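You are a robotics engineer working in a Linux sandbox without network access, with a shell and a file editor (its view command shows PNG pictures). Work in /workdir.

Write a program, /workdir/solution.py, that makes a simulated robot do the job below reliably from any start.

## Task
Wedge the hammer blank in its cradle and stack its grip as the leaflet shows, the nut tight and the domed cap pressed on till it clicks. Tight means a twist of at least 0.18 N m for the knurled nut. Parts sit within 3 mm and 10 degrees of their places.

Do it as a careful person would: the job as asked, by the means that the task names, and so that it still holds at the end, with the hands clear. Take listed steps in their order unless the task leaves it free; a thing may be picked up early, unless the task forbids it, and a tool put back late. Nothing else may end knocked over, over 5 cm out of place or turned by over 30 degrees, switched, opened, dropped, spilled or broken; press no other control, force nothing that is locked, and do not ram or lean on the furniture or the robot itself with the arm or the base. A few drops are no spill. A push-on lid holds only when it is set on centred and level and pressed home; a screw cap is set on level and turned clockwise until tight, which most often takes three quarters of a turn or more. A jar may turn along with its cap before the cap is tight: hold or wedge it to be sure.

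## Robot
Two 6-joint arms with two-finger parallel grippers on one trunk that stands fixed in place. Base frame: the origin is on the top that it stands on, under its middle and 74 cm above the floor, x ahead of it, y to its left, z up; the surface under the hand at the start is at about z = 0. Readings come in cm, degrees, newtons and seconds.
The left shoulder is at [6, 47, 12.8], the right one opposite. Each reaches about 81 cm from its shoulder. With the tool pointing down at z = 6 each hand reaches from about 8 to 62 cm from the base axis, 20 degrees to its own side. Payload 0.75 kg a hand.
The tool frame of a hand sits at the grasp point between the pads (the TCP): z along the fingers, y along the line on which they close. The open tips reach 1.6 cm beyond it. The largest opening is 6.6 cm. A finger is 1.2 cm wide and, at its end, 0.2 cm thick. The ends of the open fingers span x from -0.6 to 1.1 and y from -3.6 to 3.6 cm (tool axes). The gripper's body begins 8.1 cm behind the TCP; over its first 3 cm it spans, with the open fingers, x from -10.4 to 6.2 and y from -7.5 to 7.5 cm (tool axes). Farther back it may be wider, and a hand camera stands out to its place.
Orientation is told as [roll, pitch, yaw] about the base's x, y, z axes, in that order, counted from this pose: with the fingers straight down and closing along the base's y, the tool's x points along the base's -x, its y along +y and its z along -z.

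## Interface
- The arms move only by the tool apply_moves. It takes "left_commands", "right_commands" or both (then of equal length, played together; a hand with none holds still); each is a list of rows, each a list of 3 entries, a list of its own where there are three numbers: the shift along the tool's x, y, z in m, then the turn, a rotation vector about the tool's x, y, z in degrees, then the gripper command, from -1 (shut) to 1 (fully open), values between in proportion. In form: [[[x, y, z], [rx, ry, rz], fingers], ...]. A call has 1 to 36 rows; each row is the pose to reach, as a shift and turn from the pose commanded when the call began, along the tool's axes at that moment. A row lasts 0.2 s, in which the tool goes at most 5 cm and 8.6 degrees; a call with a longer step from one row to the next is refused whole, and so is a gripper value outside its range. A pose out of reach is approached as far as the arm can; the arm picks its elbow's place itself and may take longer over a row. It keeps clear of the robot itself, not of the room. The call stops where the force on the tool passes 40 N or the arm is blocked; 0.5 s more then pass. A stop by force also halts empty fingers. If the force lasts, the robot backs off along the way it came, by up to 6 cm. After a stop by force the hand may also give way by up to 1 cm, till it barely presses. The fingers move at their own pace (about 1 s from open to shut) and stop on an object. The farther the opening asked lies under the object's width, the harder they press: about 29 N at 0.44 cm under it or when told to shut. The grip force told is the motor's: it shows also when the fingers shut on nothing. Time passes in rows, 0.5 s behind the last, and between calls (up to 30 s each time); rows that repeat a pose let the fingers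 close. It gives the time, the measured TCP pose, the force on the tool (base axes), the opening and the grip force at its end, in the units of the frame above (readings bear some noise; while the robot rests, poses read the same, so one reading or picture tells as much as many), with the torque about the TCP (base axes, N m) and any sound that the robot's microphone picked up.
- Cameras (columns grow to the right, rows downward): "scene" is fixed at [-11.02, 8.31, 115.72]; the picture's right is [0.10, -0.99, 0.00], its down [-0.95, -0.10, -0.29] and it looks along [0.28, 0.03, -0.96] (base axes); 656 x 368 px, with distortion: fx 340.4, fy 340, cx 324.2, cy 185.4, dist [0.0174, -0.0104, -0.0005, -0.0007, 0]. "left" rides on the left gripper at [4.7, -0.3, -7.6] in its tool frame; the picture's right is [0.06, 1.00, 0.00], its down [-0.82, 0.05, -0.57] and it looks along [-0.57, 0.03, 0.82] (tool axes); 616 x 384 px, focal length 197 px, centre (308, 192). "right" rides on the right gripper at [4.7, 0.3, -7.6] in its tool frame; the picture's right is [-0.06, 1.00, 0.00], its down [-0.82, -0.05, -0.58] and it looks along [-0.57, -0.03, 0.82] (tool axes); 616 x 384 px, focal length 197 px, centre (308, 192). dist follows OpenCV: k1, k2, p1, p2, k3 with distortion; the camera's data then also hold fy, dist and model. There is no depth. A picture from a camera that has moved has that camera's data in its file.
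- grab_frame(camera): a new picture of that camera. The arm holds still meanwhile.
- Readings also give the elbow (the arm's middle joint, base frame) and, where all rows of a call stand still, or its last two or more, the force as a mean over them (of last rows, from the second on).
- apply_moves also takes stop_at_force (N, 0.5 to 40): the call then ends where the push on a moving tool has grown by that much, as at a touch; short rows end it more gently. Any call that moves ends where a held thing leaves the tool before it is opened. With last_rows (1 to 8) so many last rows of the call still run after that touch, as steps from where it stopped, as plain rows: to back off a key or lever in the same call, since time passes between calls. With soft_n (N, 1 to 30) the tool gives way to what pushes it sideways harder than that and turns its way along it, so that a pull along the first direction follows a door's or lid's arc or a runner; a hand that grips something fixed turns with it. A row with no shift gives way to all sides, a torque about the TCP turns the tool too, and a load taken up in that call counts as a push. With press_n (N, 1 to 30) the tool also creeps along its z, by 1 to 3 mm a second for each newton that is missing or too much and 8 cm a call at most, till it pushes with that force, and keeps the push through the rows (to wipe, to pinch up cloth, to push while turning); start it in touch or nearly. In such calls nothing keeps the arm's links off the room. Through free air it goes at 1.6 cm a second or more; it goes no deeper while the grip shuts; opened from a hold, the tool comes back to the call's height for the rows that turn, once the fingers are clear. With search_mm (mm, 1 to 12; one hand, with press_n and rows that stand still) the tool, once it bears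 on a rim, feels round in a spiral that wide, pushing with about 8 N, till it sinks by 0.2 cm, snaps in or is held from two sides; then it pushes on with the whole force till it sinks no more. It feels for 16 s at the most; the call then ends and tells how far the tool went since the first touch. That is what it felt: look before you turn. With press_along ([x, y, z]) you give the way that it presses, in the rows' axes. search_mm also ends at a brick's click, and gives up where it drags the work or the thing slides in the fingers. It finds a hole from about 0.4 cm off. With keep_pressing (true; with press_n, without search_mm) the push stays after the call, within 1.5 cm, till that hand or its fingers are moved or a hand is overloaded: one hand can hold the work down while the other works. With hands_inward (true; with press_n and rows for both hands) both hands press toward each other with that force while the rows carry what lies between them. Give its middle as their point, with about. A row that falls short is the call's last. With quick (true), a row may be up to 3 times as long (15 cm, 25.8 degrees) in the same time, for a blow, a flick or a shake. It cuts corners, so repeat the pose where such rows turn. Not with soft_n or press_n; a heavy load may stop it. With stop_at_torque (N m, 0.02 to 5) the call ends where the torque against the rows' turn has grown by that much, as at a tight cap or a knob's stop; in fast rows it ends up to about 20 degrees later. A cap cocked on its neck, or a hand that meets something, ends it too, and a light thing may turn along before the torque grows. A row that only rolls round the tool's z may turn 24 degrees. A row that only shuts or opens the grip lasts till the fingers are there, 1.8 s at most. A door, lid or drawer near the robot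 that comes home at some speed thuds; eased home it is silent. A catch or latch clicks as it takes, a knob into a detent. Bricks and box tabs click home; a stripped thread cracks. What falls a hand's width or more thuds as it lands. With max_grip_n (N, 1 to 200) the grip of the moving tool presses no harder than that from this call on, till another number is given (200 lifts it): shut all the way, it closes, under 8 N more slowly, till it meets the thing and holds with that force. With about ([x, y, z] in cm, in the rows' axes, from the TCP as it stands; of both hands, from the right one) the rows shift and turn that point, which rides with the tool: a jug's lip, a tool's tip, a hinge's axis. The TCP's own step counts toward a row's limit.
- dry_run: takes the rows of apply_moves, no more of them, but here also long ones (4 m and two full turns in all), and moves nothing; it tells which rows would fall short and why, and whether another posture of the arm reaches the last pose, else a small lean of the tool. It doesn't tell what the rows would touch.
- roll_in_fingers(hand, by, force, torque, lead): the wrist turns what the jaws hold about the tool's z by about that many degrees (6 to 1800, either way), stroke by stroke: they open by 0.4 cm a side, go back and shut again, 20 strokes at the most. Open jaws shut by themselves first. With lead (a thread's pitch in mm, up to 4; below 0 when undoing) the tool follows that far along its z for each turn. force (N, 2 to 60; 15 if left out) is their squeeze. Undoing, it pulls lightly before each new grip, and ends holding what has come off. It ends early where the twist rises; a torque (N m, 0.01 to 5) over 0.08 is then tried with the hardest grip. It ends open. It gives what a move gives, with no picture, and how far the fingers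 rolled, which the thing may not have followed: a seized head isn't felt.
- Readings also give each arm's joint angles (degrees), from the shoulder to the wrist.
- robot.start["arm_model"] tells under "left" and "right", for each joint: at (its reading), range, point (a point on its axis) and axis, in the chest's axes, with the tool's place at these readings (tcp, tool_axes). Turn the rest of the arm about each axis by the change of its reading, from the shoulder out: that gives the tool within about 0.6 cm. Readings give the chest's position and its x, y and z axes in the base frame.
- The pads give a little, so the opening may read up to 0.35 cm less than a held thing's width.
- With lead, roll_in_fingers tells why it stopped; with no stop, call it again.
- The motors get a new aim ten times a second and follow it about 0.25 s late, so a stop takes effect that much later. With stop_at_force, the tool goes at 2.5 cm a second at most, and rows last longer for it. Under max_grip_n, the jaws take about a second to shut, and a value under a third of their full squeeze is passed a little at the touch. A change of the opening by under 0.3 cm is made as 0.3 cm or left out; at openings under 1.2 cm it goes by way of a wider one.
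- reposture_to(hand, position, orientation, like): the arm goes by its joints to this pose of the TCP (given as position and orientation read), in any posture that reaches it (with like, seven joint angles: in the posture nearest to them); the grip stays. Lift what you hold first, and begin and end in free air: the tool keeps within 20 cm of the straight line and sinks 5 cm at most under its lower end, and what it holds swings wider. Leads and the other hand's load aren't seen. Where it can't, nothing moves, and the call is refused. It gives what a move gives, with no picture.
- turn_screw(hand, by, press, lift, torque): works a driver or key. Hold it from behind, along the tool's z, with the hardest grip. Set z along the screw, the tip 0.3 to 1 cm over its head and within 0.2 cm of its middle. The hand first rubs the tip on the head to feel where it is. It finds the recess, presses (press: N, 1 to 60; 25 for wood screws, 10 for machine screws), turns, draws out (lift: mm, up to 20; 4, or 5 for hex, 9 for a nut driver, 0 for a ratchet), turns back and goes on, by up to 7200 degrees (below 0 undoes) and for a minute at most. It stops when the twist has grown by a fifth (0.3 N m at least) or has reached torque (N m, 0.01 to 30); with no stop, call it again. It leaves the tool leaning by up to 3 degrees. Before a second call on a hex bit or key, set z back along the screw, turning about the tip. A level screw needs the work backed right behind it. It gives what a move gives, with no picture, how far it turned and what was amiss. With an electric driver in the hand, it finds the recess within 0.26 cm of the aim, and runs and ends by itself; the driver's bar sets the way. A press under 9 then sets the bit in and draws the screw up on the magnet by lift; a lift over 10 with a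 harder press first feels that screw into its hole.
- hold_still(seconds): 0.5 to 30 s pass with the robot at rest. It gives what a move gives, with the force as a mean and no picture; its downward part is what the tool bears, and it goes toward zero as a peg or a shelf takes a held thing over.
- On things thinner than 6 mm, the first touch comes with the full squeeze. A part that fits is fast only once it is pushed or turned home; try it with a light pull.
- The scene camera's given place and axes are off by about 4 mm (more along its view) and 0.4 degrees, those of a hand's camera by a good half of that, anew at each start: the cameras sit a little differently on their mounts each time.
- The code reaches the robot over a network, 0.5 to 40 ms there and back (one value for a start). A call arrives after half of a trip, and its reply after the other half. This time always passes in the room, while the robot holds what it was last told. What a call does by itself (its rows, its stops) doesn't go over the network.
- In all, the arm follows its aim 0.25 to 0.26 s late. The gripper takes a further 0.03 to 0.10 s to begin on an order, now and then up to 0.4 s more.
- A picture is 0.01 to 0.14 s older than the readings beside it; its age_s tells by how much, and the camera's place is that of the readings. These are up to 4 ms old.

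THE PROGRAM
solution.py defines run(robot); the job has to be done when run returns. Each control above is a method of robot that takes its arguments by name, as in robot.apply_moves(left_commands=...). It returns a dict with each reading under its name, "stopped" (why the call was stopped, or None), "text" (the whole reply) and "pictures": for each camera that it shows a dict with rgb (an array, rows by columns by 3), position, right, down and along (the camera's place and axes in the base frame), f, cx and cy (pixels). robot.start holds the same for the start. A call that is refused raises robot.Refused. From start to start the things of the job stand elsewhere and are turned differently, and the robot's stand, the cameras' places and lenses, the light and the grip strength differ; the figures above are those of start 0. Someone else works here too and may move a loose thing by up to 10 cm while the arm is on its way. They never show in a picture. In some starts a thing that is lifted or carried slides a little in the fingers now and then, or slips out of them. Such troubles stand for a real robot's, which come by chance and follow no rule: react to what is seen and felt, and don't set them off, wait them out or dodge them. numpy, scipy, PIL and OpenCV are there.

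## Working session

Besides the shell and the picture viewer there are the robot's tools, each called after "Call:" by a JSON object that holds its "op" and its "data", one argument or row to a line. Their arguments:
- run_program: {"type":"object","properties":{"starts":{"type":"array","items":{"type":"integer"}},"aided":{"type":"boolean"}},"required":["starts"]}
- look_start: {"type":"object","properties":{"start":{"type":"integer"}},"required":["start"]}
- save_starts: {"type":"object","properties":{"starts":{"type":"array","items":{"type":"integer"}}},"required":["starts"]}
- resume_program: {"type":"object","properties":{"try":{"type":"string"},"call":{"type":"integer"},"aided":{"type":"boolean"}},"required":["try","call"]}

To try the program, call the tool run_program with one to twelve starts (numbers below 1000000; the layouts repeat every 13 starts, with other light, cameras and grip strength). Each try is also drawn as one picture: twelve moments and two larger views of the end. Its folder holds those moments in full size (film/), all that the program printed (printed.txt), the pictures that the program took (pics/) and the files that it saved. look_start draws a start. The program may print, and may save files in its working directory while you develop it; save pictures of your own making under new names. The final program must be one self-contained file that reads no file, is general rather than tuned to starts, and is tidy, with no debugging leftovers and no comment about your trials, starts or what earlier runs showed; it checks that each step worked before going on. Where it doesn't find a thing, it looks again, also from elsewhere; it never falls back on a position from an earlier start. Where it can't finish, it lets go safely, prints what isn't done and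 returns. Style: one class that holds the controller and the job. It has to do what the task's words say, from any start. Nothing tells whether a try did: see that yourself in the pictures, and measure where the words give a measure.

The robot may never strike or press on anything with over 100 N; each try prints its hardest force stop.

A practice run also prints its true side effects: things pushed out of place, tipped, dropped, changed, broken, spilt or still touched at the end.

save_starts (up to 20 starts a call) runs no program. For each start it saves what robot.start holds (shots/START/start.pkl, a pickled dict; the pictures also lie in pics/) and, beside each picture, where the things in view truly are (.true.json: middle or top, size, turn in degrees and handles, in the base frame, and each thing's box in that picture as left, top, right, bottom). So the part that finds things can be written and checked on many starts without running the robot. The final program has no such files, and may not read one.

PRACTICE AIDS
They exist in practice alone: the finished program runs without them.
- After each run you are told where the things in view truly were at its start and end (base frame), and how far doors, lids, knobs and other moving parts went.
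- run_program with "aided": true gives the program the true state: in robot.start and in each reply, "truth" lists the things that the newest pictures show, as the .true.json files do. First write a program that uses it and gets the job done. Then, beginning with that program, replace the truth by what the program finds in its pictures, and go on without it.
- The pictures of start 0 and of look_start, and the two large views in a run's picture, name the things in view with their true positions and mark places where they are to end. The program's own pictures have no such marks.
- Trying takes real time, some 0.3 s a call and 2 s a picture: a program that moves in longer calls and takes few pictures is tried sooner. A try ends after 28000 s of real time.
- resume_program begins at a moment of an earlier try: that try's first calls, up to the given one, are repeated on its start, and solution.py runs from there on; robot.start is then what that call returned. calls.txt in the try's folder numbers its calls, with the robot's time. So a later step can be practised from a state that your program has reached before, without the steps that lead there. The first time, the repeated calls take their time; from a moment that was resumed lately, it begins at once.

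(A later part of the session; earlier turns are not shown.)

```bash
cd /workdir && cat dev/src/b_pictures.py dev/src/c_filter.py
```

```text
# ---------------------------------------------------------------- pictures

CELL, MAP_CORNER, MAP_SHAPE = 0.15, np.array([-12.0, -60.0]), (400, 800)     # the bench seen from above: rows x, columns y
MAP_X, MAP_Y = np.indices(MAP_SHAPE, np.float32) * CELL + MAP_CORNER.astype(np.float32)[:, None, None]
ON_BENCH = (MAP_X > -6.5) & (MAP_X < 47) & (abs(MAP_Y) < np.where(MAP_X > 14, 55, np.where(MAP_X > -2, 44, 40)))

# The tones of each part against those of the bare bench, and the tones that glare gives to any part.
TONES = {"wedge": (0.73, 0.38, 0.25), "guard": (1.0, 0.9, 0.2), "horn": (0.25, 0, -0.55), "fiber": (1.38, 0.04, -0.25),
         "leather": (0.96, 0.43, -0.07), "bone": (0.38, 0.1, 0.8), "pommel": (0.3, 0, 0.55), "nut": (1.0, 0.9, 0.2), "cap": (0.23, 0, 0)}
GLARE = np.array([0.12, -0.05, 0.25])
LEAST_MERIT = 4.0                       # of edges and tones together, for a spot to count as a part


def project(lens, points):
    return points[..., :2] / np.maximum(points[..., 2:], 0.3) * lens[0] + lens[1:]


def pixels(image, where):
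    """The image's values at an array of (column, row) places."""
    where = where.astype(np.float32)
    return cv2.remap(image, where[..., 0], where[..., 1], cv2.INTER_LINEAR, borderMode=cv2.BORDER_REPLICATE)


def outline_points(model, seen, lens, step=3.0):
    """Points on the edges of a model that a camera sees, every few pixels, and the edges' directions."""
    eye, edges = inverse(seen)[:3, 3], model.edges
    first, second = (((eye - edges[:, :3]) * edges[:, k:k + 3]).sum(1) for k in (6, 9))
    shows = np.where(edges[:, 12] > 0, first * second < 0, (first > 0) | (second > 0))
    length = np.linalg.norm(project(lens, apply(seen, edges[:, :3])) - project(lens, apply(seen, edges[:, 3:6])), axis=1)
    points, directions = along_edges(edges, np.where(shows, np.clip(np.round(length / step), 1, 60), 0).astype(int))
    free = ~hidden(model.solids, eye, points) & (apply(seen, points)[:, 2] > 2)
    return points[free], directions[free]


def edge_lines(seen, lens, points, directions):
    """Where edge points lie in the picture, their normals, and how a nudge of the model moves them along these."""
    inside = apply(seen, points)
    where = project(lens, inside)
    tangent = project(lens, inside + 1e-3 * directions @ seen[:3, :3].T) - where
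    normal = tangent[:, ::-1] * [1, -1] / (np.linalg.norm(tangent, axis=1, keepdims=True) + 1e-12)
    slope = np.c_[normal, -(normal * inside[:, :2]).sum(1) / inside[:, 2]] * lens[0] / inside[:, 2:] @ seen[:3, :3]
    return where, normal, np.c_[slope, np.cross(points, slope)]


def edge_profiles(view, where, normal, reach):
    """Edge strength along each normal at half-pixel steps; 1 stands for a plain edge."""
    steps = np.arange(-reach - 1, reach + 1.01, 0.5)
    line = where[:, None] + normal[:, None] * steps[:, None]
    tangent = (normal[:, ::-1] * [1, -1])[:, None]
    colour = sum(pixels(view.image, line + k * tangent) for k in (-1.2, 0, 1.2)) / 3
    light = np.linalg.norm(colour[:, 1:-1], axis=2).mean(1, keepdims=True)
    plain = 0.5 + 1.5 * view.grain + 0.02 * np.maximum(light - 1.4 * view.black, 0)
    return steps[1:-1], np.linalg.norm(colour[:, 2:] - colour[:, :-2], axis=2) / plain


def nearest_edges(view, where, normal, reach):
    """The distance to the likeliest edge along each normal, and its strength."""
    steps, strength = edge_profiles(view, where, normal, reach)
    peak = (strength[:, 1:-1] >= strength[:, :-2]) & (strength[:, 1:-1] > strength[:, 2:])
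    merit = np.sqrt(strength[:, 1:-1]) * peak * np.exp(-0.5 * (steps[1:-1] / (0.8 * reach)) ** 2)
    k, i = merit.argmax(1) + 1, np.arange(len(where))
    a, b, c = strength[i, k - 1], strength[i, k], strength[i, k + 1]
    found = merit.max(1) > 0
    return found * (steps[k] + 0.25 * (a - c) / np.minimum(a - 2 * b + c, -1e-6)), found * b


def agreement(gap, strength):
    """The share of edge points that lie on a plain edge."""
    return (np.clip(strength - 0.4, 0, 1) * np.exp(-0.5 * (gap / 0.7) ** 2)).sum() / max(len(gap), 1)


def ends_agreement(view, seen):
    """How well the wedge's chamfered foot and square top suit the picture."""
    where, normal, _ = edge_lines(seen, view.lens, *outline_points(SHAPES["wedge ends"], seen, view.lens, 0.7))
    return agreement(*nearest_edges(view, where, normal, 3)) if len(where) else 0


def grain(image):
    """The usual step in colour from one pixel to the next."""
    return np.median(np.linalg.norm(np.diff(cv2.blur(image, (1, 3)), axis=1), axis=2))


def tones(view, where):
    """Red against cyan, green against blue and lightness, on log scales: shadows change only the last."""
    r, g, b = np.moveaxis(np.log(np.maximum(pixels(view.image, where) - 0.8 * view.black + 5, 4)), 2, 0)
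    return np.dstack([r - (g + b) / 2, g - b, (r + g + b) / 3])


def tone_merit(kind, tone):
    """How well a tone suits a kind of part, under any amount of glare: 0 at best."""
    glare = np.linspace(0, 1, 11)
    miss = (tone - TONES[kind] - np.outer(glare, GLARE - TONES[kind])) / (0.12, 0.08, 0.22)
    return -1.3 * np.log1p(((miss ** 2).sum(1) + glare * (1 if kind in ("guard", "nut", "bone", "pommel") else 8 * glare)).min())


def spottiness(marks, size):
    """How much a map bulges in its flattest direction, at some size; edges and lines give nothing."""
    scale = size / CELL
    smooth = cv2.GaussianBlur(marks.astype(np.float32), (0, 0), scale)
    xx, yy, xy = (cv2.Sobel(smooth, -1, a, b) / 4 * scale ** 2 for a, b in ((2, 0), (0, 2), (1, 1)))
    return -(xx + yy) / 2 - np.hypot((xx - yy) / 2, xy) - 0.5 * scale * np.hypot(*np.gradient(smooth))


def level(T):
    """The nearest pose that stands upright on the bench."""
    return pose((*T[:2, 3], 0), yaw=heading(T))


def best_of(guesses):
    """Of some guesses that begin with their merit, the one with the highest."""
    return max(guesses, key=lambda guess: guess[0])


def best_rectangle(inside, outside, length, width, allowed, yaws, back=np.inf):
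    """How well and at which pose a rectangle best covers one map, with a rim on another that runs so far back."""
    shrink, rim = 2, 1.2
    inside, outside, allowed = (cv2.resize(m.astype(np.float32), None, fx=1 / shrink, fy=1 / shrink,
                                           interpolation=cv2.INTER_AREA) for m in (inside, outside, allowed))
    half = int(np.hypot(length / 2 + rim, width / 2 + rim) / CELL / shrink) + 1
    x, y = np.mgrid[-half:half + 1, -half:half + 1] * CELL * shrink
    best = (-np.inf, None)
    for yaw in yaws:
        along = x * np.cos(yaw) + y * np.sin(yaw)
        out = np.maximum(abs(along) - length / 2, abs(y * np.cos(yaw) - x * np.sin(yaw)) - width / 2)
        merit = sum(cv2.filter2D(image, -1, (kernel / kernel.sum()).astype(np.float32), borderType=cv2.BORDER_CONSTANT)
                    for image, kernel in ((inside, out < 0), (outside, (out > 0.2) & (out < rim) & (along < back)))) / 2
        merit[allowed < 0.5] = -1
        cell = np.unravel_index(merit.argmax(), merit.shape)
        if merit[cell] > best[0]:
            best = (float(merit[cell]), pose((*(MAP_CORNER + (np.array(cell) * shrink + (shrink - 1) / 2) * CELL), 0), yaw=yaw))
    return best


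# ---------------------------------------------------------------- the job

# Expected errors of an arm's readings: joint zeros, the place of its base, the mount of its camera.
ARM_DOUBT = np.r_[np.array([0.5, 0.5, 0.6, 2.5, 2.5, 2.5]) * DEG, 0.5, 0.5, 0.3, np.full(3, 0.3 * DEG),
                  0.16, 0.16, 0.35, np.full(3, 0.22 * DEG)]
ARM_DRIFT = np.r_[np.array([0.02, 0.02, 0.03, 0.05, 0.05, 0.05]) * DEG, np.full(3, 0.015), np.zeros(9)]


def doubt(x, y, z, roll, pitch, yaw):
    """Standard deviations of a pose, from cm and degrees."""
    return np.array([x, y, z, roll * DEG, pitch * DEG, yaw * DEG])


def lying(shift, yaw):
    """The doubt of a thing that rests on the bench."""
    return doubt(shift, shift, 0.005, 0.05, 0.05, yaw)


def askew(shift, turn):
    """The doubt of a fallen thing."""
    return doubt(shift, shift, shift, turn, turn, turn)


SLIDE = doubt(0.5, 0.05, 0.5, 1, 8, 1)                  # how a thing may slide between the pads, in the tool frame
KNOCK = doubt(0.3, 0.3, 0.1, 1, 1, 3)                   # how a thing that is not held may be nudged
HOME = {hand: aim((27, 37 * SIDE[hand], 29), -15 * SIDE[hand]) for hand in HANDS}

# Two rounds of viewpoints over the bench for the left hand (x, y, z, yaw, tilt); the right hand mirrors them.
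ROUNDS = (((17, 14, 27, -90, 0), (22, 14, 29, 0, 0), (14, 12, 26, -135, 0), (8, 20, 26, -90, -10), (18, 27, 28, -80, -15)),
          ((29, 20, 27, -135, 0), (28, 10, 26, -170, 0), (4, 20, 26, -150, -10), (27, 32, 28, -170, 10), (24, 26, 27, 45, 0)))
TOUCH = 25                                              # newtons that the joints' friction alone never shows
PATIENCE = 7                                            # setbacks in one step before the job is given up


class Thing:
    """A thing on the bench, in a hand or placed in the job; slot is where its pose stands in the filter."""

    def __init__(self, kind, T, slot=None):
        self.kind, self.model, self.pose, self.slot = kind, SHAPES[kind], T, slot
        self.holder, self.placed, self.rested, self.lay = None, False, False, T


class Setback(Exception):
    """A step did not work out."""


def eased(rows):
    """Shares of a way, row by row, that start and end gently and gain at most 1 / rows in a row."""
    count = int(np.ceil(rows + min(rows, 2))) or 1
    steps = np.minimum(np.minimum(np.arange(count), np.arange(count)[::-1]) + 1, 3)
    return np.cumsum(steps) / steps.sum()


def shortest_way(nodes, leeway, wanted):
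    """Indices of the shortest chain from node 0 to node 1 with enough leeway; only the links of promising chains are tested."""
    lengths = np.linalg.norm(nodes[:, None] - nodes, axis=2) + 8
    for _ in range(10 * len(nodes)):
        before = dijkstra(lengths, indices=0, return_predecessors=True)[1]
        if before[1] < 0:
            break
        way = [1]
        while way[0] != 0:
            way.insert(0, before[way[0]])
        blocked = next((link for link in zip(way, way[1:]) if leeway(*link) < wanted), None)
        if blocked is None:
            return way
        lengths[blocked] = np.inf
    return None


class HammerJob:
    def __init__(self, robot):
        self.robot = robot
        self.reply = robot.start
        self.random = np.random.default_rng(0)
        self.errors = {hand: np.zeros(18) for hand in HANDS}
        self.covariance = np.diag(np.tile(ARM_DOUBT ** 2, 2))
        self.mount = {hand: inverse(self.read_pose(hand)) @ self.told_camera(robot.start["pictures"][hand]) for hand in HANDS}
        self.last_look = {hand: self.joints(hand) for hand in HANDS}
        self.calibrated = set()
        self.things = []
        self.jaws = {hand: OPEN for hand in HANDS}
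        self.command, self.lead, self.came = {}, {}, {hand: [] for hand in HANDS}
        for hand in HANDS:
            self.guess_command(hand)
        self.todo, self.stack = ["blank", *SMALL_PARTS], ()
        self.tried, self.close_views, self.setbacks = [], [], 0
        self.threaded, self.clicked = False, False

    # ------------------------------------------------------------ where the hands truly are

    def read_pose(self, hand):
        turn = Rotation.from_euler("xyz", self.reply[hand + "_orientation"], degrees=True).as_matrix()
        return pose(self.reply[hand + "_position"], turn @ about_y(np.pi))

    @staticmethod
    def told_camera(picture):
        axes = np.c_[picture["right"], picture["down"], picture["along"]]
        return pose(picture["position"], Rotation.from_matrix(axes).as_matrix())

    def joints(self, hand):
        return backward(hand, self.read_pose(hand))

    def opening(self, hand):
        return self.reply[hand + "_grip_width"]

    @staticmethod
    def base_error(hand, errors):
        return pose(SHOULDER[hand]) @ nudge(errors[6:12]) @ pose(-SHOULDER[hand])

    def tool(self, hand, joints=None, errors=None):
        """The true tool pose at these joint readings."""
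        joints = self.joints(hand) if joints is None else joints
        errors = self.errors[hand] if errors is None else errors
        return self.base_error(hand, errors) @ forward(hand, joints + errors[:6])[0]

    def posture(self, hand, T):
        """The joint readings at which the tool truly has this pose."""
        return backward(hand, inverse(self.base_error(hand, self.errors[hand])) @ T) - self.errors[hand][:6]

    def camera_on_tool(self, hand, errors=None):
        return self.mount[hand] @ nudge((self.errors[hand] if errors is None else errors)[12:])

    def camera(self, view, errors=None):
        return self.tool(view.hand, view.joints, errors) @ self.camera_on_tool(view.hand, errors)

    # ------------------------------------------------------------ where the things are

    def add_thing(self, kind, T, spread):
        thing = Thing(kind, T, len(self.covariance))
        self.covariance = np.pad(self.covariance, (0, 6))
        self.things.append(thing)
        self.put(thing, T, spread)
        return thing

    def forget(self, thing):
        self.things.remove(thing)
        for axis in (0, 1):
            self.covariance = np.delete(self.covariance, np.arange(6) + thing.slot, axis)
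        for other in self.things:
            other.slot -= 6 * (other.slot > thing.slot)

    def put(self, thing, T, spread, holder=None):
        """Start afresh with a thing's pose: in the base frame, or in the tool frame of the hand that holds it."""
        thing.pose, thing.holder = T, holder
        own = slice(thing.slot, thing.slot + 6)
        self.covariance[own], self.covariance[:, own] = 0, 0
        self.loosen(thing, spread)

    def loosen(self, thing, spread):
        own = np.arange(thing.slot, thing.slot + 6)
        self.covariance[own, own] += spread ** 2

    def where(self, thing):
        return thing.pose if thing.holder is None else self.tool(thing.holder) @ thing.pose

    def the(self, kind):
        return next((thing for thing in self.things if thing.kind == kind), None)

    def seen_pose(self, view, thing, errors=None):
        """A thing's pose in the frame of a view's camera."""
        if thing.holder == view.hand:
            return inverse(self.camera_on_tool(view.hand, errors)) @ thing.pose
        return inverse(self.camera(view, errors)) @ self.where(thing)

    def look(self, hand):
        picture = self.robot.grab_frame(camera=hand)["pictures"][hand]
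        joints = backward(hand, self.told_camera(picture) @ inverse(self.mount[hand]))
        own = np.arange(18) + 18 * HANDS.index(hand)
        self.covariance[own, own] += ARM_DRIFT ** 2 * min(1, abs(joints - self.last_look[hand]).max() / (30 * DEG))
        self.last_look[hand] = joints
        image = cv2.GaussianBlur(np.ascontiguousarray(picture["rgb"], np.float32), (0, 0), 0.6)
        return SimpleNamespace(hand=hand, joints=joints, image=image, grain=grain(image), black=float(np.percentile(image[::4, ::4], 1)),
                               lens=np.array([picture["f"], picture["cx"] - 0.5, picture["cy"] - 0.5]), fingers=fingers(self.opening(hand)))

    def visible_edges(self, view, thing, seen):
        """Edge points of a thing that neither the fingers nor other things hide."""
        points, directions = outline_points(thing.model, seen, view.lens)
        inside = apply(seen, points)
        where = project(view.lens, inside)
        on_tool = self.camera_on_tool(view.hand)
        free = (where > 4).all(1) & (where < np.array(view.image.shape[1::-1]) - 5).all(1)
        free &= ~hidden(view.fingers, on_tool[:3, 3], apply(on_tool, inside), 0.1)
        to_camera = inverse(self.camera(view))
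        for other in self.things:
            other_seen = to_camera @ self.where(other)
            centre, rays = apply(other_seen, other.model.middle), inside / np.linalg.norm(inside, axis=1)[:, None]
            near = free & (np.linalg.norm(np.cross(rays, centre), axis=1) < other.model.radius)
            if other is not thing and near.any():
                to_other = inverse(other_seen)
                free[near] = ~hidden(other.model.solids, to_other[:3, 3], apply(to_other, inside[near]))
        return points[free], directions[free]

    def rough_fit(self, view, points, directions, seen, spread):
        """Of many nudges drawn from the spread, the one that lays the most edge points on edges."""
        where, normal, slopes = edge_lines(seen, view.lens, points, directions)
        reach = int(np.clip(3 * np.sqrt(((slopes @ spread) * slopes).sum(1).max()), 3, 30))
        steps, strength = edge_profiles(view, where, normal, reach)
        merit = np.tanh(strength / 2.5)
        root, best, index = np.linalg.cholesky(spread), np.zeros(6), np.arange(len(points))
        for scale in (1.3, 0.6, 0.3, 0.15):
            draws = best + np.r_[np.zeros((1, 6)), scale * self.random.standard_normal((500, 6))]
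            column = np.clip(np.round((draws @ root.T @ slopes.T - steps[0]) * 2).astype(int), 0, len(steps) - 1)
            best = draws[(merit[index, column].mean(1) - 0.004 * (draws ** 2).sum(1)).argmax()]
        return root @ best

    def fit(self, view, thing, expected, spread):
        """Lay a thing's edges on the picture's, starting from a pose and its covariance."""
        seen, weight = expected, np.linalg.inv(spread)
        for stage, reach in enumerate((0, 4, 3, 2, 2)):
            if stage in (0, 1, 3):
                points, directions = self.visible_edges(view, thing, seen)
                if len(points) < 12:
                    return None
            if stage == 0:
                seen = seen @ nudge(self.rough_fit(view, points, directions, seen, spread))
                continue
            where, normal, slopes = edge_lines(seen, view.lens, points, directions)
            gap, strength = nearest_edges(view, where, normal, reach)
            trust = np.clip(strength - 0.4, 0, 1)
            trust *= min(1, 40 / (trust.sum() + 1e-9)) / 0.45 ** 2
            moved, step = offset(expected, seen), np.zeros(6)
            for _ in range(4):
                w = trust / (1 + ((gap - slopes @ step) / (0.25 * reach)) ** 2)
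                sharpness = weight + slopes.T @ (slopes * w[:, None])
                step = np.linalg.solve(sharpness, slopes.T @ (w * gap) - weight @ moved)
            seen = seen @ nudge(step)
        moved = offset(expected, seen)
        return SimpleNamespace(seen=seen, moved=moved, spread=np.linalg.inv(sharpness), match=agreement(gap - slopes @ step, strength),
                               count=len(points), surprise=moved @ weight @ moved)

    def expectation(self, view, thing):
        """A thing's pose in the camera, its slope with respect to the filter's state, and its covariance."""
        expected, errors = self.seen_pose(view, thing), self.errors[view.hand]
        slope = np.zeros((6, len(self.covariance)))
        slope[:, thing.slot:thing.slot + 6] = np.eye(6)
        for k, step in enumerate(np.eye(18) * 1e-4):
            slope[:, 18 * HANDS.index(view.hand) + k] = offset(expected, self.seen_pose(view, thing, errors + step)) / 1e-4
        ray = thing.model.middle - inverse(expected)[:3, 3]
        spread = slope @ self.covariance @ slope.T + np.diag(doubt(0.01, 0.01, 0.01, 0.1, 0.1, 0.1) ** 2)
        spread[:3, :3] += 0.001 ** 2 * (ray @ ray) * np.eye(3) + (0.03 / thing.model.size.max()) ** 2 * np.outer(ray, ray)
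        return expected, slope, spread

    def observe(self, view, thing, least=0.5):
        """Correct the filter by a thing's edges; False where the picture does not show it as expected."""
        if apply(self.seen_pose(view, thing), thing.model.middle)[2] < 3:
            return False
        expected, slope, spread = self.expectation(view, thing)
        found = self.fit(view, thing, expected, spread)
        self.note_fit(view, thing, found)
        if found is None or found.match < least or found.surprise > 30:
            return False
        gain = self.covariance @ slope.T @ np.linalg.inv(spread)
        self.correct(gain @ found.moved)
        self.covariance -= gain @ (spread - found.spread) @ gain.T
        self.covariance = (self.covariance + self.covariance.T) / 2
        return True

    def follow(self, view, thing):
        """Observe a thing that may have slid in the fingers or been nudged."""
        expected, _, spread = self.expectation(view, thing)
        near = self.fit(view, thing, expected, spread)
        if near is None or near.match < 0.75:
            root = carried_over(shifted(thing.pose, (0, 0, -1))) * SLIDE if thing.holder else np.diag(KNOCK)
            fits = [self.fit(view, thing, expected, spread + root @ root.T) for _ in range(4)]
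            far = max(filter(None, fits), key=lambda fit: (fit.match - 0.3) * fit.count, default=None)
            if far is not None and far.match > max(0.55, 0 if near is None else near.match + 0.1):
                self.note("SLID", thing.kind, near and near.match, far.match, far.moved[:3], far.moved[3:] / DEG)
                thing.pose = thing.pose @ nudge(far.moved)
                self.covariance[thing.slot:thing.slot + 6, thing.slot:thing.slot + 6] += root @ root.T / 16
        return self.observe(view, thing, 0.5 if thing.kind != "blank" else 0.33 if thing.placed else 0.4)

    def correct(self, change):
        for k, hand in enumerate(HANDS):
            self.errors[hand] = self.errors[hand] + change[18 * k:18 * k + 18]
        for other in self.things:
            other.pose = other.pose @ nudge(change[other.slot:other.slot + 6])

    def note_fit(self, view, thing, found):
        pass
```

```bash
cd /workdir && cat dev/src/e_motion.py; cat tmp/m.sh; cat dev/full.py; cat dev/one.py; cat dev/e28.py
```

```text
    # ------------------------------------------------------------ clearance

    def arm_balls(self, hand, postures):
        """The tool poses, and balls that cover the arm's links."""
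        T, (crank, elbow, wrist) = forward(hand, postures + self.errors[hand][:6])
        links = [a + (b - a) * share for a, b, shares in ((SHOULDER[hand], crank, (0.4, 0.6, 0.8, 1)),
                                                          (elbow, wrist, np.linspace(0, 1, 7))) for share in shares]
        return self.base_error(hand, self.errors[hand]) @ T, np.stack(links, 1)

    def room(self, hand, postures, opening, load=None, ignore=None, alone=False):
        """The spare clearance of arm, hand and load at each posture, up to 3 cm; below zero where it must not go.

        Alone means that the other arm will have gone home by then.
        """
        postures = np.atleast_2d(postures)
        T, balls = self.arm_balls(hand, postures)
        finger = FINGER.cloud + [0, opening / 2, 0]
        gripper = np.r_[BODY.cloud, finger, finger * [1, -1, 1]]
        carried = np.zeros((0, 3)) if load is None else apply(load.pose, load.model.cloud)
        points = np.concatenate([balls, apply(T, np.r_[gripper, carried])], 1)
        pad = np.repeat([4.5, 0.5, 0, 0], [balls.shape[1], len(BODY.cloud), 2 * len(finger), len(carried)])

        x, y, z = np.moveaxis(points, 2, 0)
        foot = np.maximum(np.hypot(x - SHOULDER[hand][0], y - SHOULDER[hand][1]) - 10.5, z - 3)
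        fixed = np.min([z + 0.1, foot, from_post(points), 59.5 - abs(y), np.maximum(43 - x, np.minimum(z - 11, 54 - x))], axis=0)
        spare = np.minimum((fixed - pad).min(1), from_own_arm(hand, postures, gripper).min(1) - 0.6).clip(None, 3)

        other = HANDS[hand == "left"]
        U, others = self.arm_balls(other, (backward(other, HOME[other]) if alone else self.joints(other))[None])
        others = np.r_[others[0], apply(U[0], [(0, 0, -2), (0, 0, -14), (-6, 0, -10), (0, 4, -8), (0, -4, -8)])]
        spare = np.minimum(spare, (np.linalg.norm(points[:, ::3, None] - others, axis=3).min(2) - pad[::3]).min(1) - 8)

        for thing in self.things:
            if thing.holder is not None or thing is ignore:
                continue
            model, to_thing = thing.model, inverse(thing.pose)
            margin = 0.6 if thing.kind in CARDS else 0.05 if thing.placed else 0.2
            inside = apply(to_thing, points)
            near = (abs(inside - model.middle) - model.size / 2).max(2) - pad < 3 + margin
            if near.any():
                gap = np.full(near.shape, 9.0)
                gap[near] = depth_in(model.solids, inside[near])
                spare = np.minimum(spare, (gap - pad).min(1) - margin)
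                if thing.kind == "blank":
                    tang = (apply(thing.pose, model.cloud) - T[:, None, :3, 3]) @ T[:, :3, :3]
                    spare = np.minimum(spare, depth_in(BODY.solids, tang).min(1) - 0.5)
                    tang[..., 1] = abs(tang[..., 1]) - opening / 2
                    spare = np.minimum(spare, depth_in(FINGER.solids, tang).min(1) - margin)
        return spare

    def held(self, hand):
        return next((thing for thing in self.things if thing.holder == hand), None)

    def stages(self, hand, start, end, stride):
        """Postures from one to another, so close that no part of the hand goes farther than the stride between two."""
        T = forward(hand, np.linspace(start, end, 9))[0]
        way = np.linalg.norm(np.diff(apply(T, [(0, 0, 5), (-8, 0, -9), (0, 7, -9), (0, -7, -9)]), axis=0), axis=2).max() * 8
        return np.linspace(start, end, int(way / stride) + 2)

    def route(self, hand, goal):
        """Postures to pass on a clear way to the goal, or None. Only near its ends may the way be tight, if that can be helped."""
        start, load = self.joints(hand), self.held(hand)
        opening = max(self.opening(hand), self.jaws[hand])
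        tight = np.clip(self.room(hand, np.array([start, goal]), opening, load), [-2.5, -0.6], 0.6)
        if joint_slack(goal).min() < -5 * DEG:
            return None

        def roomy(postures, spare):
            return list(postures[(self.room(hand, postures, opening, load) > spare) & (joint_slack(postures).min(1) > 0)])

        @cache
        def leeway(a, b):
            way = self.stages(hand, nodes[a], nodes[b], 1.5)
            places = forward(hand, np.r_[[start, goal], way])[0][:, :3, 3]
            enough = np.min([tight[k] - 0.15 + 0.2 * np.linalg.norm(places[2:] - places[k], axis=1) for k in (0, 1)], axis=0)
            spare = self.room(hand, way, opening, load)
            return spare[spare < enough].min(initial=3)

        def ways_off(posture):
            T = self.tool(hand, posture)
            home = (SHOULDER[hand] - T[:3, 3]) * [1, 1, 0]
            home /= np.linalg.norm(home)
            shifts = [np.array([0, 0, up]) + back for back in (0, -6 * T[:3, 2], 7 * home, 14 * home) for up in (0, 4, 9, 15, 21)]
            return roomy(np.array([self.posture(hand, shifted(T, shift)) for shift in shifts[1:]]), 0.6)

        nodes = [start, goal]
        if leeway(0, 1) >= 1.5:
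            return [goal]
        nodes += ways_off(start) + ways_off(goal) + [self.posture(hand, HOME[hand])]
        aloft = [np.r_[waist, nodes[-1][1:3], posture[3:]] for waist in (nodes[-1][0], start[0], goal[0]) for posture in (start, goal)]
        nodes += roomy(np.array(aloft), 1.5)
        for wanted in (1.5, 1.5, 1.5, 1.1, 0.8, 0.8, 0.5):
            way = shortest_way(np.array(nodes) * [50, 45, 35, 15, 20, 8], leeway, wanted)
            if way:
                return [nodes[k] for k in way[1:]]
            extra = np.array(nodes)[self.random.integers(len(nodes), size=60)] + self.random.normal(0, 12 * DEG, (60, 6))
            nodes += roomy(extra, 1.5)[:12]
        return None

    # ------------------------------------------------------------ moving

    def guess_command(self, hand):
        """Work out the pose that the arm aims at from where it rests, when that is not known from its rows."""
        self.command[hand] = forward(hand, self.joints(hand) + SAG)[0]
        self.lead[hand] = np.array([SAG - PLAY, SAG + PLAY])

    def rows(self, hand, aims):
        steps = [offset(self.command[hand], T) for T in aims]
        return {hand + "_commands": [[(step[:3] / 100).tolist(), (step[3:] / DEG).tolist(), 2 * self.jaws[hand] / OPEN - 1] for step in steps]}

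    def send(self, hand, aims, **options):
        """Play commanded poses as rows; False where a stop that was asked for ended them."""
        shortfalls = 0
        while aims:
            batch, aims = aims[:36], aims[36:]
            try:
                self.reply = self.robot.apply_moves(**self.rows(hand, batch), **options)
            except self.robot.Refused as refusal:
                self.guess_command(hand)
                raise Setback(f"a move of the {hand} arm was refused ({refusal})") from refusal
            self.command[hand], stop = batch[-1], self.reply["stopped"]
            if self.reply.get("heard"):
                self.note("HEARD", self.reply["heard"])
            self.clicked |= self.todo == ["cap"] and any(sound in str(self.reply.get("heard")) for sound in ("snap", "click"))
            if stop:
                self.note("STOP", stop)
                self.command[hand], self.lead[hand] = self.read_pose(hand), np.array([SAG - PLAY, SAG + PLAY])
                if "left the tool" in stop and self.held(hand) is None:
                    gaps = [np.linalg.norm(offset(self.command[hand], T) * (1, 1, 1, 20, 20, 20)) for T in batch]
                    aims = batch[np.argmin(gaps) + 1:] + aims
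                elif "by the amount asked" in stop:
                    return False
                else:
                    raise Setback(f"the {hand} arm was {stop}")
            elif short := re.search(r"out of reach.*?row (\d+)", self.reply["text"]):
                self.note("SHORT", short[1], len(batch))
                self.guess_command(hand)
                aims, shortfalls = batch[int(short[1]):] + aims, shortfalls + 1
                if not aims or shortfalls > 3:
                    raise Setback(f"the {hand} arm does not reach its aim")
        return True

    def drive(self, hand, postures, free=True, **options):
        """Lead the arm through postures, aiming ahead of each joint by as much as friction holds it back.

        In free air, what a joint misses at the end teaches how far to aim ahead next time.
        """
        start, lead = self.joints(hand), self.lead[hand]
        centre, half = lead.mean(0), (lead[1] - lead[0]) / 2
        direction, mark, aims = np.zeros(6), start, []
        for posture in postures:
            moves = abs(posture - mark) > 0.012 * DEG
            direction, mark = np.where(moves, np.sign(posture - mark), direction), np.where(moves, posture, mark)
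            aims.append(posture + centre + direction * half)
        aims += [aims[-1], postures[-1] + centre]
        finished = self.send(hand, list(forward(hand, np.array(aims))[0]), **options)
        if free and finished:
            missed = (postures[-1] - self.joints(hand)) * abs(direction)
            if abs(postures[-1] - start).max() > 3 * DEG:
                lead += missed
            else:
                stuck = abs(self.joints(hand) - start) < 0.3 * abs(postures[-1] - start)
                lead += (np.array([[-1], [1]]) == direction) * (missed + stuck * direction * 0.15 * PLAY)
            half = np.clip((lead[1] - lead[0]) / 2, 0.4 * PLAY, 2 * PLAY)
            self.lead[hand] = lead.mean(0) + np.array([-half, half])
        return finished

    def pass_through(self, hand, way):
        """Go from posture to posture, more slowly with the heavy blank."""
        load, postures = self.held(hand), []
        pace = 0.6 if load is not None and load.kind == "blank" else 1
        self.came[hand] = [self.joints(hand), *way]
        for start, end in zip(self.came[hand], way):
            fine = forward(hand, np.linspace(start, end, 9))[0]
            steps = np.array([offset(A, B) for A, B in zip(fine, fine[1:])])
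            rows = 8 / pace * max(np.linalg.norm(steps[:, :3], axis=1).max() / 3.3, np.linalg.norm(steps[:, 3:], axis=1).max() / (6 * DEG))
            postures += list(start + np.outer(eased(rows), end - start))
        self.drive(hand, postures)
        if np.linalg.norm(self.tool(hand)[:3, 3] - self.tool(hand, way[-1])[:3, 3]) > 2.5:
            self.guess_command(hand)
            raise Setback(f"the {hand} arm fell short of its aim")

    def retrace(self, hand):
        """Go back the way the hand came, till there is room around it."""
        way = [self.joints(hand), *self.came[hand][::-1]]
        for leg in range(1, len(way)):
            stages = self.stages(hand, way[leg - 1], way[leg], 1.5)
            roomy = self.room(hand, stages, self.opening(hand), self.held(hand)) > 1.5
            if roomy.any():
                return self.pass_through(hand, [*way[1:leg], stages[roomy.argmax()]])

    def travel(self, hand, T):
        """Bring the tool to a pose by a clear way."""
        way = self.route(hand, self.posture(hand, T))
        if way is None:
            self.retrace(hand)
            way = self.route(hand, self.posture(hand, T))
        if way is None:
            raise Setback(f"the {hand} arm has no clear way")
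        self.pass_through(hand, way)

    def way_in(self, hand, T, distance):
        """A way to so far behind a tool pose that the robot itself finds clear up to that pose, or None."""
        way = self.route(hand, self.posture(hand, backed(T, distance)))
        if way is None:
            return None
        marks = [self.joints(hand), *way, self.posture(hand, raised(T, -0.2))]
        postures = np.concatenate([np.linspace(a, b, 36 // len(marks) + 1)[1:] for a, b in zip(marks, marks[1:])])
        try:
            return None if "short" in self.robot.dry_run(**self.rows(hand, forward(hand, postures)[0]))["text"] else way
        except self.robot.Refused:
            return way

    def slide(self, hand, *poses, stride=1.0, free=True, **options):
        """Bring the tool through poses along straight lines, by at most the stride in a row."""
        postures = []
        for start, end in zip((self.tool(hand),) + poses, poses):
            step = offset(start, end)
            rows = max(np.linalg.norm(step[:3]) / stride, np.linalg.norm(step[3:]) / (4 * DEG))
            postures += [self.posture(hand, between(start, end, share)) for share in eased(rows)]
        return self.drive(hand, postures, free, **options)

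    def withdraw(self, hand):
        """Lift the hand straight up, as far as it can go toward the height at which it passes over everything."""
        T, load = self.tool(hand), self.held(hand)
        heights = np.arange(0, max(HOME[hand][2, 3] - 2 - T[2, 3], 0) + 0.5)
        postures = np.array([self.posture(hand, raised(T, height)) for height in heights])
        spare, slack = self.room(hand, postures, self.opening(hand), load), joint_slack(postures).min(1)
        height = np.argmin([*((spare > min(spare[0], 0) - 0.5) & (slack > min(slack[0], 0) - 2 * DEG)), False]) - 1
        if height > 0:
            self.slide(hand, raised(T, height), stride=2)

    def settle(self, hand, T, tolerance, point=(0, 0, 1), tries=8):
        """Correct the tool's pose in free air till a point that rides with it is within a tolerance ahead, sideways and up."""
        along = about_z(heading(T))
        for attempt in range(tries + 1):
            now = self.tool(hand)
            miss = (apply(T, point) - apply(now, point)) @ along
            self.note("settle", miss, np.linalg.norm(offset(now, T)[3:]) / DEG, (self.posture(hand, T) - self.joints(hand)) / DEG)
            if (abs(miss) < tolerance).all() and np.linalg.norm(offset(now, T)[3:]) < 0.8 * DEG:
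                return True
            if attempt < tries:
                self.slide(hand, T)
        return False

    def roll(self, hand, angle, stride=22, **options):
        """Turn the wrist's last joint to an angle, by at most the stride in a row (degrees)."""
        turn = angle - self.joints(hand)[5] / DEG
        shares = [*eased(abs(turn) / stride), 1, 1]
        return self.send(hand, [self.command[hand] @ pose(yaw=turn * DEG * share) for share in shares], **options)

    def set_jaws(self, hand, opening):
        self.jaws[hand] = min(opening, OPEN)
        self.send(hand, [self.command[hand]] * 2)

grep -v -e '  fit' -e ' spot ' -e FOUND -e large -e ' seat ' -e settle -e CHECKPOINT -e ' ready' -e ' down ' -e ' deep ' -e lowered -e rubbed runs/$1/notes.txt | cut -c1-${W:-190}
class Dev(DevBase):
    def main(s):
        if CHECKPOINT:
            survey=s.survey; eh=s.empty_hand
            def once(): s.survey=survey
            s.survey=once
        s.run()
        s.note('END',s.todo); s.robot.grab_frame(camera='scene')
class Dev(DevBase):
    def step(s):
        if len(s.todo)<s.left0: raise SystemError('enough')
        super().step()
    def main(s):
        s.left0=len(s.todo); survey=s.survey
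        def once(): s.survey=survey
        s.survey=once
        try: s.run()
        except SystemError: pass
        s.note('END',s.todo); s.robot.grab_frame(camera='scene')
class Dev(DevBase):
    def main(s):
        s.setbacks=1; s.run()
        s.note('END',s.todo); s.robot.grab_frame(camera='scene')
```

```bash
cd /workdir && grep -n "" runs/056_start149/notes.txt | grep -v -e ' spot ' -e FOUND | awk -F: '1' | grep -n -e "" | sed -n 1,2p; grep -v -e ' spot ' -e FOUND runs/056_start149/notes.txt | awk '$1>=72 && $1<=104 || $1 ~ /^\[?(7[2-9]|8[0-9]|9[0-9]|10[0-4])/' | cut -c1-220 | head -120
```

```text
1:1:11 19s   fit cradle 0.86 208 5 [-0.87 -0.09  0.19] [-0.67 -0.1  -0.08]
2:2:13 25s   fit cradle 0.90 162 1 [0.08 0.04 0.11] [ 0.48 -0.03  0.02]
72 187s   fit blank 0.74 257 5 [ 0.16  0.05 -0.06] [ 0.24 -0.55 -0.02]
72 187s   fit cradle 0.86 201 0 [-0.   -0.02  0.  ] [ 0.02 -0.01 -0.08]
72 187s blank in [-0.08  0.01  1.45  0.14 -3.1   0.08]
73 189s lowered 0.23
76 193s   fit blank 0.72 198 1 [ 0.09 -0.02  0.02] [-0.04 -0.02 -0.  ]
76 193s   fit cradle 0.93 209 0 [0.02 0.03 0.02] [ 0.01 -0.01 -0.01]
76 193s confirm blank True [ 0.05 -0.03  0.  ] [([18.0, -2.1, 10.2], -90.0, [8.5, 2.6, 18.8])]
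76 193s CHECKPOINT 01wedge
78 195s trip wedge left berth 2.71
80 201s   fit wedge 0.80 71 0 [ 0.02 -0.01  0.02] [ 0.01 -0.02 -0.61]
80 201s   fit fiber 0.95 60 1 [0.04 0.04 0.04] [0.02 0.03 0.55]
80 201s   fit leather 0.89 116 1 [-0.04 -0.11  0.05] [ 0.01 -0.03 -0.42]
80 201s   fit nut 0.67 121 14 [0.82 0.01 0.3 ] [0.01 0.12 0.42]
80 201s   fit cap 0.22 54 4 [ 0.04 -0.22 -0.19] [ 0.06  0.07 -0.71]
80 201s recognise wedge 2.86 [ 3.08 -1.18  0.52 -2.07 -1.47 -0.49 -0.38 -2.23 -1.71]
81 204s settle [-0.02 -0.06 -0.53] 0.46 [-0.06  0.17  0.68 -0.29 -0.88  0.47]
82 205s settle [-0.07  0.14  0.4 ] 0.41 [-0.03 -0.25 -0.16 -0.05  0.53 -0.2 ]
83 206s settle [-0.03 -0.03  0.38] 0.26 [-0.02 -0.26 -0.22  0.2   0.14 -0.23]
84 206s   fit wedge 0.92 82 1 [ 0.01 -0.02 -0.01] [ 0.02 -0.04  0.41]
84 206s   fit fiber 0.90 61 0 [-0.03  0.01 -0.01] [-0.01 -0.02  0.51]
84 206s   fit leather 0.84 144 1 [-0.05 -0.04  0.03] [-0.01 -0.02 -0.69]
84 206s   fit nut 0.74 50 12 [ 0.55 -0.13  0.15] [0.03 0.13 1.86]
84 206s   fit cap none
85 208s settle [ 0.05 -0.12  0.02] 0.39 [ 0.07 -0.07  0.15 -0.11 -0.3   0.37]
86 209s width wedge 1.48 1.56
88 211s   fit wedge 0.92 65 0 [-0.06  0.02 -0.04] [ 0.29 -0.05 -0.16]
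88 211s   fit fiber 0.91 61 1 [-0.02 -0.01 -0.02] [-0.   -0.01  0.37]
88 211s   fit leather 0.88 128 2 [-0.06 -0.07  0.04] [ 0.01 -0.03 -0.  ]
88 211s   fit nut 0.67 99 13 [ 0.73 -0.08  0.23] [-0.03  0.1  -0.26]
88 211s   fit cap 0.04 22 0 [ 0.   -0.02 -0.  ] [-0.   -0.   -0.39]
92 228s   fit wedge 0.82 64 5 [ 0.02 -0.02 -0.1 ] [-0.14  2.95  0.35]
92 228s   fit cradle 0.92 175 0 [0.05 0.02 0.  ] [-0.02 -0.    0.07]
92 228s   fit horn none
92 228s   fit nut 0.64 72 5 [0.26 0.43 0.15] [-0.01 -0.01  0.14]
92 228s settle [-0.21  0.1   0.15] 3.46 [  0.48   0.49   1.89 -10.61   3.45  11.35]
93 229s settle [ 0.1  -0.    0.22] 0.40 [ 0.21 -0.36  0.21  0.34  0.28 -0.57]
94 230s settle [ 0.1  -0.03 -0.22] 0.41 [-0.01  0.13  0.06  0.16 -0.21  0.11]
95 232s settle [-0.05 -0.05  0.07] 0.33 [-0.07 -0.06 -0.08 -0.21 -0.24 -0.16]
95 232s ready [-0.05 -0.05  0.23]
96 234s down [-0.12 -0.07 -0.49]
97 235s deep [-0.02  0.02 -0.5 ]
98 237s lowered 1.17
102 242s SLID wedge 0.68 0.80 [ 0.19 -0.05  0.27] [-3.2   5.09  1.55]
102 242s   fit wedge 0.80 51 0 [ 0.01 -0.    0.  ] [-0.17  0.33  0.12]
102 242s   fit cradle 0.91 208 1 [ 0.01 -0.01  0.01] [0.12 0.07 0.02]
102 242s   fit horn none
102 242s confirm wedge True [ 0.2  -0.04  0.27] [([20.2, -1.7, 4.0], -90.0, [3.6, 1.6, 4.6])]
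102 242s CHECKPOINT 02guard
```

```bash
cd /workdir && grep -h "confirm wedge" runs/04[2-9]*/notes.txt runs/05*/notes.txt | cut -c1-160; cat dev/pics.py
```

```text
79 150s confirm wedge True [-0.02  0.03 -0.03] [([20.1, 8.0, 3.1], -90.0, [3.6, 1.6, 4.6])]
88 180s confirm wedge True [ 0.   -0.21  0.04] [([20.0, -1.9, 3.1], 90.0, [3.6, 1.6, 4.6])]
100 200s confirm wedge True [ 0.03 -0.03  0.07] [([20.1, 3.0, 3.1], 90.0, [3.6, 1.6, 4.6])]
93 185s confirm wedge True [-0.01 -0.    0.06] [([20.2, -2.0, 3.1], 90.0, [3.6, 1.6, 4.6])]
295 692s confirm wedge True [ 0.   -0.1  -0.07] [([20.0, 3.1, 3.1], 90.0, [3.6, 1.6, 4.6])]
74 143s confirm wedge True [ 0.02 -0.01  0.01] [([20.1, -2.0, 3.1], -90.0, [3.6, 1.6, 4.6])]
169 334s confirm wedge True [-0.01  0.04  0.02] [([20.1, -2.0, 3.1], 90.0, [3.6, 1.6, 4.6])]
78 155s confirm wedge True [-0.02  0.06  0.07] [([20.1, -1.9, 3.1], -90.0, [3.6, 1.6, 4.6])]
98 186s confirm wedge True [ 0.07 -0.15  0.01] [([15.1, 3.0, 3.1], 89.0, [3.6, 1.6, 4.6])]
341 894s confirm wedge True [ 0.02 -0.06  0.02] [([20.1, 7.9, 3.1], -90.0, [3.6, 1.6, 4.6])]
377 793s confirm wedge True [ 0.   -0.01  0.02] [([20.1, -2.0, 3.1], 90.0, [3.6, 1.6, 4.6])]
96 203s confirm wedge True [ 0.    0.03 -0.06] [([20.1, -1.9, 3.1], 90.0, [3.6, 1.6, 4.6])]
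76 162s confirm wedge True [ 0.02 -0.02  0.04] [([20.1, 2.9, 3.1], -90.0, [3.6, 1.6, 4.6])]
81 172s confirm wedge True [ 0.01 -0.    0.02] [([20.1, -2.0, 3.1], 89.0, [3.6, 1.6, 4.6])]
103 224s confirm wedge True [ 0.08 -0.18  0.  ] [([20.1, -2.0, 3.1], 88.0, [3.6, 1.6, 4.6])]
79 172s confirm wedge True [ 0.02 -0.    0.05] [([20.1, 3.0, 3.1], 89.0, [3.6, 1.6, 4.6])]
77 174s confirm wedge True [-0.   -0.03  0.06] [([20.1, -2.0, 3.1], 91.0, [3.6, 1.6, 4.6])]
75 153s confirm wedge True [-0.   -0.03  0.02] [([20.1, -2.0, 3.1], -89.0, [3.6, 1.6, 4.6])]
110 258s confirm wedge True [ 0.   -0.03  0.04] [([20.1, -2.0, 3.1], -91.0, [3.6, 1.6, 4.6])]
76 162s confirm wedge True [-0.08  0.01  0.01] [([20.2, -2.0, 3.1], -90.0, [3.6, 1.6, 4.6])]
84 178s confirm wedge True [ 0.02 -0.11 -0.02] [([15.1, 3.0, 3.1], 89.0, [3.6, 1.6, 4.6])]
75 173s confirm wedge True [ 0.09 -0.15  0.01] [([20.1, 7.9, 3.1], 90.0, [3.6, 1.6, 4.6])]
97 205s confirm wedge True [ 0.05  0.   -0.02] [([20.2, -2.0, 3.1], 90.0, [3.6, 1.6, 4.6])]
79 160s confirm wedge True [0.02 0.03 0.02] [([20.1, 3.0, 3.1], -89.0, [3.6, 1.6, 4.6])]
86 182s confirm wedge True [ 0.03 -0.23  0.05] [([20.0, -1.9, 3.1], 90.0, [3.6, 1.6, 4.6])]
74 152s confirm wedge True [ 0.02 -0.   -0.02] [([20.1, 8.0, 3.1], -91.0, [3.6, 1.6, 4.6])]
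93 197s confirm wedge True [-0.05  0.01  0.03] [([20.1, -1.9, 3.1], 90.0, [3.6, 1.6, 4.6])]
78 167s confirm wedge True [-0.03 -0.    0.04] [([20.2, 3.1, 3.1], 90.0, [3.6, 1.6, 4.6])]
80 176s confirm wedge True [-0.01 -0.02  0.02] [([20.1, -2.0, 3.1], 90.0, [3.6, 1.6, 4.6])]
74 155s confirm wedge True [ 0.03 -0.01  0.02] [([20.1, 3.0, 3.1], 90.0, [3.6, 1.6, 4.6])]
76 146s confirm wedge True [-0.02  0.02  0.04] [([20.2, -2.0, 3.1], -90.0, [3.6, 1.6, 4.6])]
78 160s confirm wedge True [0.04 0.03 0.06] [([20.1, -2.0, 3.1], 90.0, [3.6, 1.6, 4.6])]
75 150s confirm wedge True [-0.01  0.06  0.  ] [([20.2, -2.0, 3.1], -90.0, [3.6, 1.6, 4.6])]
81 154s confirm wedge True [ 0.01 -0.11 -0.03] [([15.1, 3.1, 3.1], 90.0, [3.6, 1.6, 4.6])]
74 159s confirm wedge True [-0.05 -0.02 -0.07] [([20.1, 8.1, 3.1], 89.0, [3.6, 1.6, 4.6])]
100 197s confirm wedge True [-0.01  0.03 -0.08] [([20.1, -2.0, 3.1], 91.0, [3.6, 1.6, 4.6])]
80 151s confirm wedge True [0.03 0.08 0.01] [([20.1, 3.0, 3.1], -91.0, [3.6, 1.6, 4.6])]
82 171s confirm wedge True [-0.03  0.01  0.03] [([20.1, -2.0, 3.1], 89.0, [3.6, 1.6, 4.6])]
78 149s confirm wedge True [-0.02  0.02  0.02] [([20.1, 7.9, 3.1], -90.0, [3.6, 1.6, 4.6])]
97 216s confirm wedge True [ 0.09 -0.16  0.02] [([20.1, -2.0, 3.1], 87.0, [3.6, 1.6, 4.6])]
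79 166s confirm wedge True [-0.04  0.01  0.03] [([20.2, 3.1, 3.1], 90.0, [3.6, 1.6, 4.6])]
78 172s confirm wedge True [-0.04 -0.02  0.02] [([20.1, -2.0, 3.1], 90.0, [3.6, 1.6, 4.6])]
75 166s confirm wedge True [-0.05  0.04  0.06] [([20.2, 3.1, 3.1], 90.0, [3.6, 1.6, 4.6])]
79 158s confirm wedge True [-0.02 -0.07  0.03] [([20.1, -2.0, 3.1], -90.0, [3.6, 1.6, 4.6])]
81 168s confirm wedge True [0.03 0.01 0.07] [([20.1, -2.0, 3.1], 90.0, [3.6, 1.6, 4.6])]
76 164s confirm wedge True [ 0.02  0.06 -0.  ] [([20.2, -1.9, 3.1], -90.0, [3.6, 1.6, 4.6])]
99 209s confirm wedge True [ 0.04 -0.02  0.02] [([15.1, 3.0, 3.1], 88.0, [3.6, 1.6, 4.6])]
72 164s confirm wedge True [-0.02 -0.07  0.01] [([20.0, 8.0, 3.1], 90.0, [3.6, 1.6, 4.6])]
109 224s confirm wedge True [ 0.03  0.04 -0.01] [([20.1, -1.9, 3.1], 90.0, [3.6, 1.6, 4.6])]
74 158s confirm wedge True [-0.01  0.03  0.01] [([20.1, 2.9, 3.1], -90.0, [3.6, 1.6, 4.6])]
146 337s confirm wedge True [ 0.03 -0.05  0.07] [([20.2, -2.0, 3.1], 90.0, [3.6, 1.6, 4.6])]
77 152s confirm wedge True [-0.05  0.02 -0.01] [([20.1, 8.0, 3.1], -91.0, [3.6, 1.6, 4.6])]
101 213s confirm wedge True [-0.01 -0.02  0.02] [([20.1, -2.0, 3.1], 88.0, [3.6, 1.6, 4.6])]
75 161s confirm wedge True [ 0.03 -0.01  0.04] [([20.1, 3.0, 3.1], 90.0, [3.6, 1.6, 4.6])]
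75 164s confirm wedge True [-0.01 -0.02  0.02] [([20.1, -1.9, 3.1], 90.0, [3.6, 1.6, 4.6])]
80 169s confirm wedge True [0.02 0.   0.04] [([20.1, 3.0, 3.1], 89.0, [3.6, 1.6, 4.6])]
75 151s confirm wedge True [-0.02 -0.02  0.01] [([20.1, -2.0, 3.1], -90.0, [3.6, 1.6, 4.6])]
102 242s confirm wedge True [ 0.2  -0.04  0.27] [([20.2, -1.7, 4.0], -90.0, [3.6, 1.6, 4.6])]
90 180s confirm wedge True [0.02 0.02 0.04] [([15.1, 3.0, 3.1], 88.0, [3.6, 1.6, 4.6])]
# usage: pics.py run cols scale crop(x0,x1,y0,y1|all) calls...   overlays the job's belief right after the picture
import sys;sys.path.insert(0,'/workdir/dev')
from viz import *
run,cols,sc,crop=sys.argv[1],int(sys.argv[2]),float(sys.argv[3]),sys.argv[4]
L=load(run); out=[]
import os,re
base=int(os.environ.get('BASE',0))
want=[]
for a in sys.argv[5:]:
    if '-' in a: p,q=map(int,a.split('-')); want+=[i for i in range(p,q+1) if i-base<len(L) and L[i-base][0]=='grab_frame']
    else: want.append(int(a))
for c in want:
    i=c-base; n,kw,o,ex=L[i]; h=kw['camera']; rd=next(L[k][2] for k in range(i,-1,-1) if 'left_position' in L[k][2])
    ex=L[min(i+1,len(L)-1)][3]
    j=HammerJob.__new__(HammerJob); j.reply=rd; j.errors=ex['errors']; j.mount=ex['mount']; j.covariance=np.zeros((36,36)); j.last_look={h:np.zeros(6)}
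    j.things=[SimpleNamespace(kind=k,pose=T,holder=hd,built=b,placed=b,model=blank(ex.get('stack',())) if k=='blank' else SHAPES[k]) for k,T,hd,b in ex['things']] if not os.environ.get('RAW') else []
    class R:
        @staticmethod
        def grab_frame(camera): return unpack(o)
    j.robot=R; im=overlay(j,HammerJob.look(j,h),sc)
    if crop!='all': x0,x1,y0,y1=[int(float(v)*sc) for v in crop.split(',')]; im=im[y0:y1,x0:x1].copy()
    cv2.putText(im,str(c),(3,16),0,.6,(0,255,0),2); out.append(im)
mont(out,'/workdir/tmp/a.png',cols,1)
```

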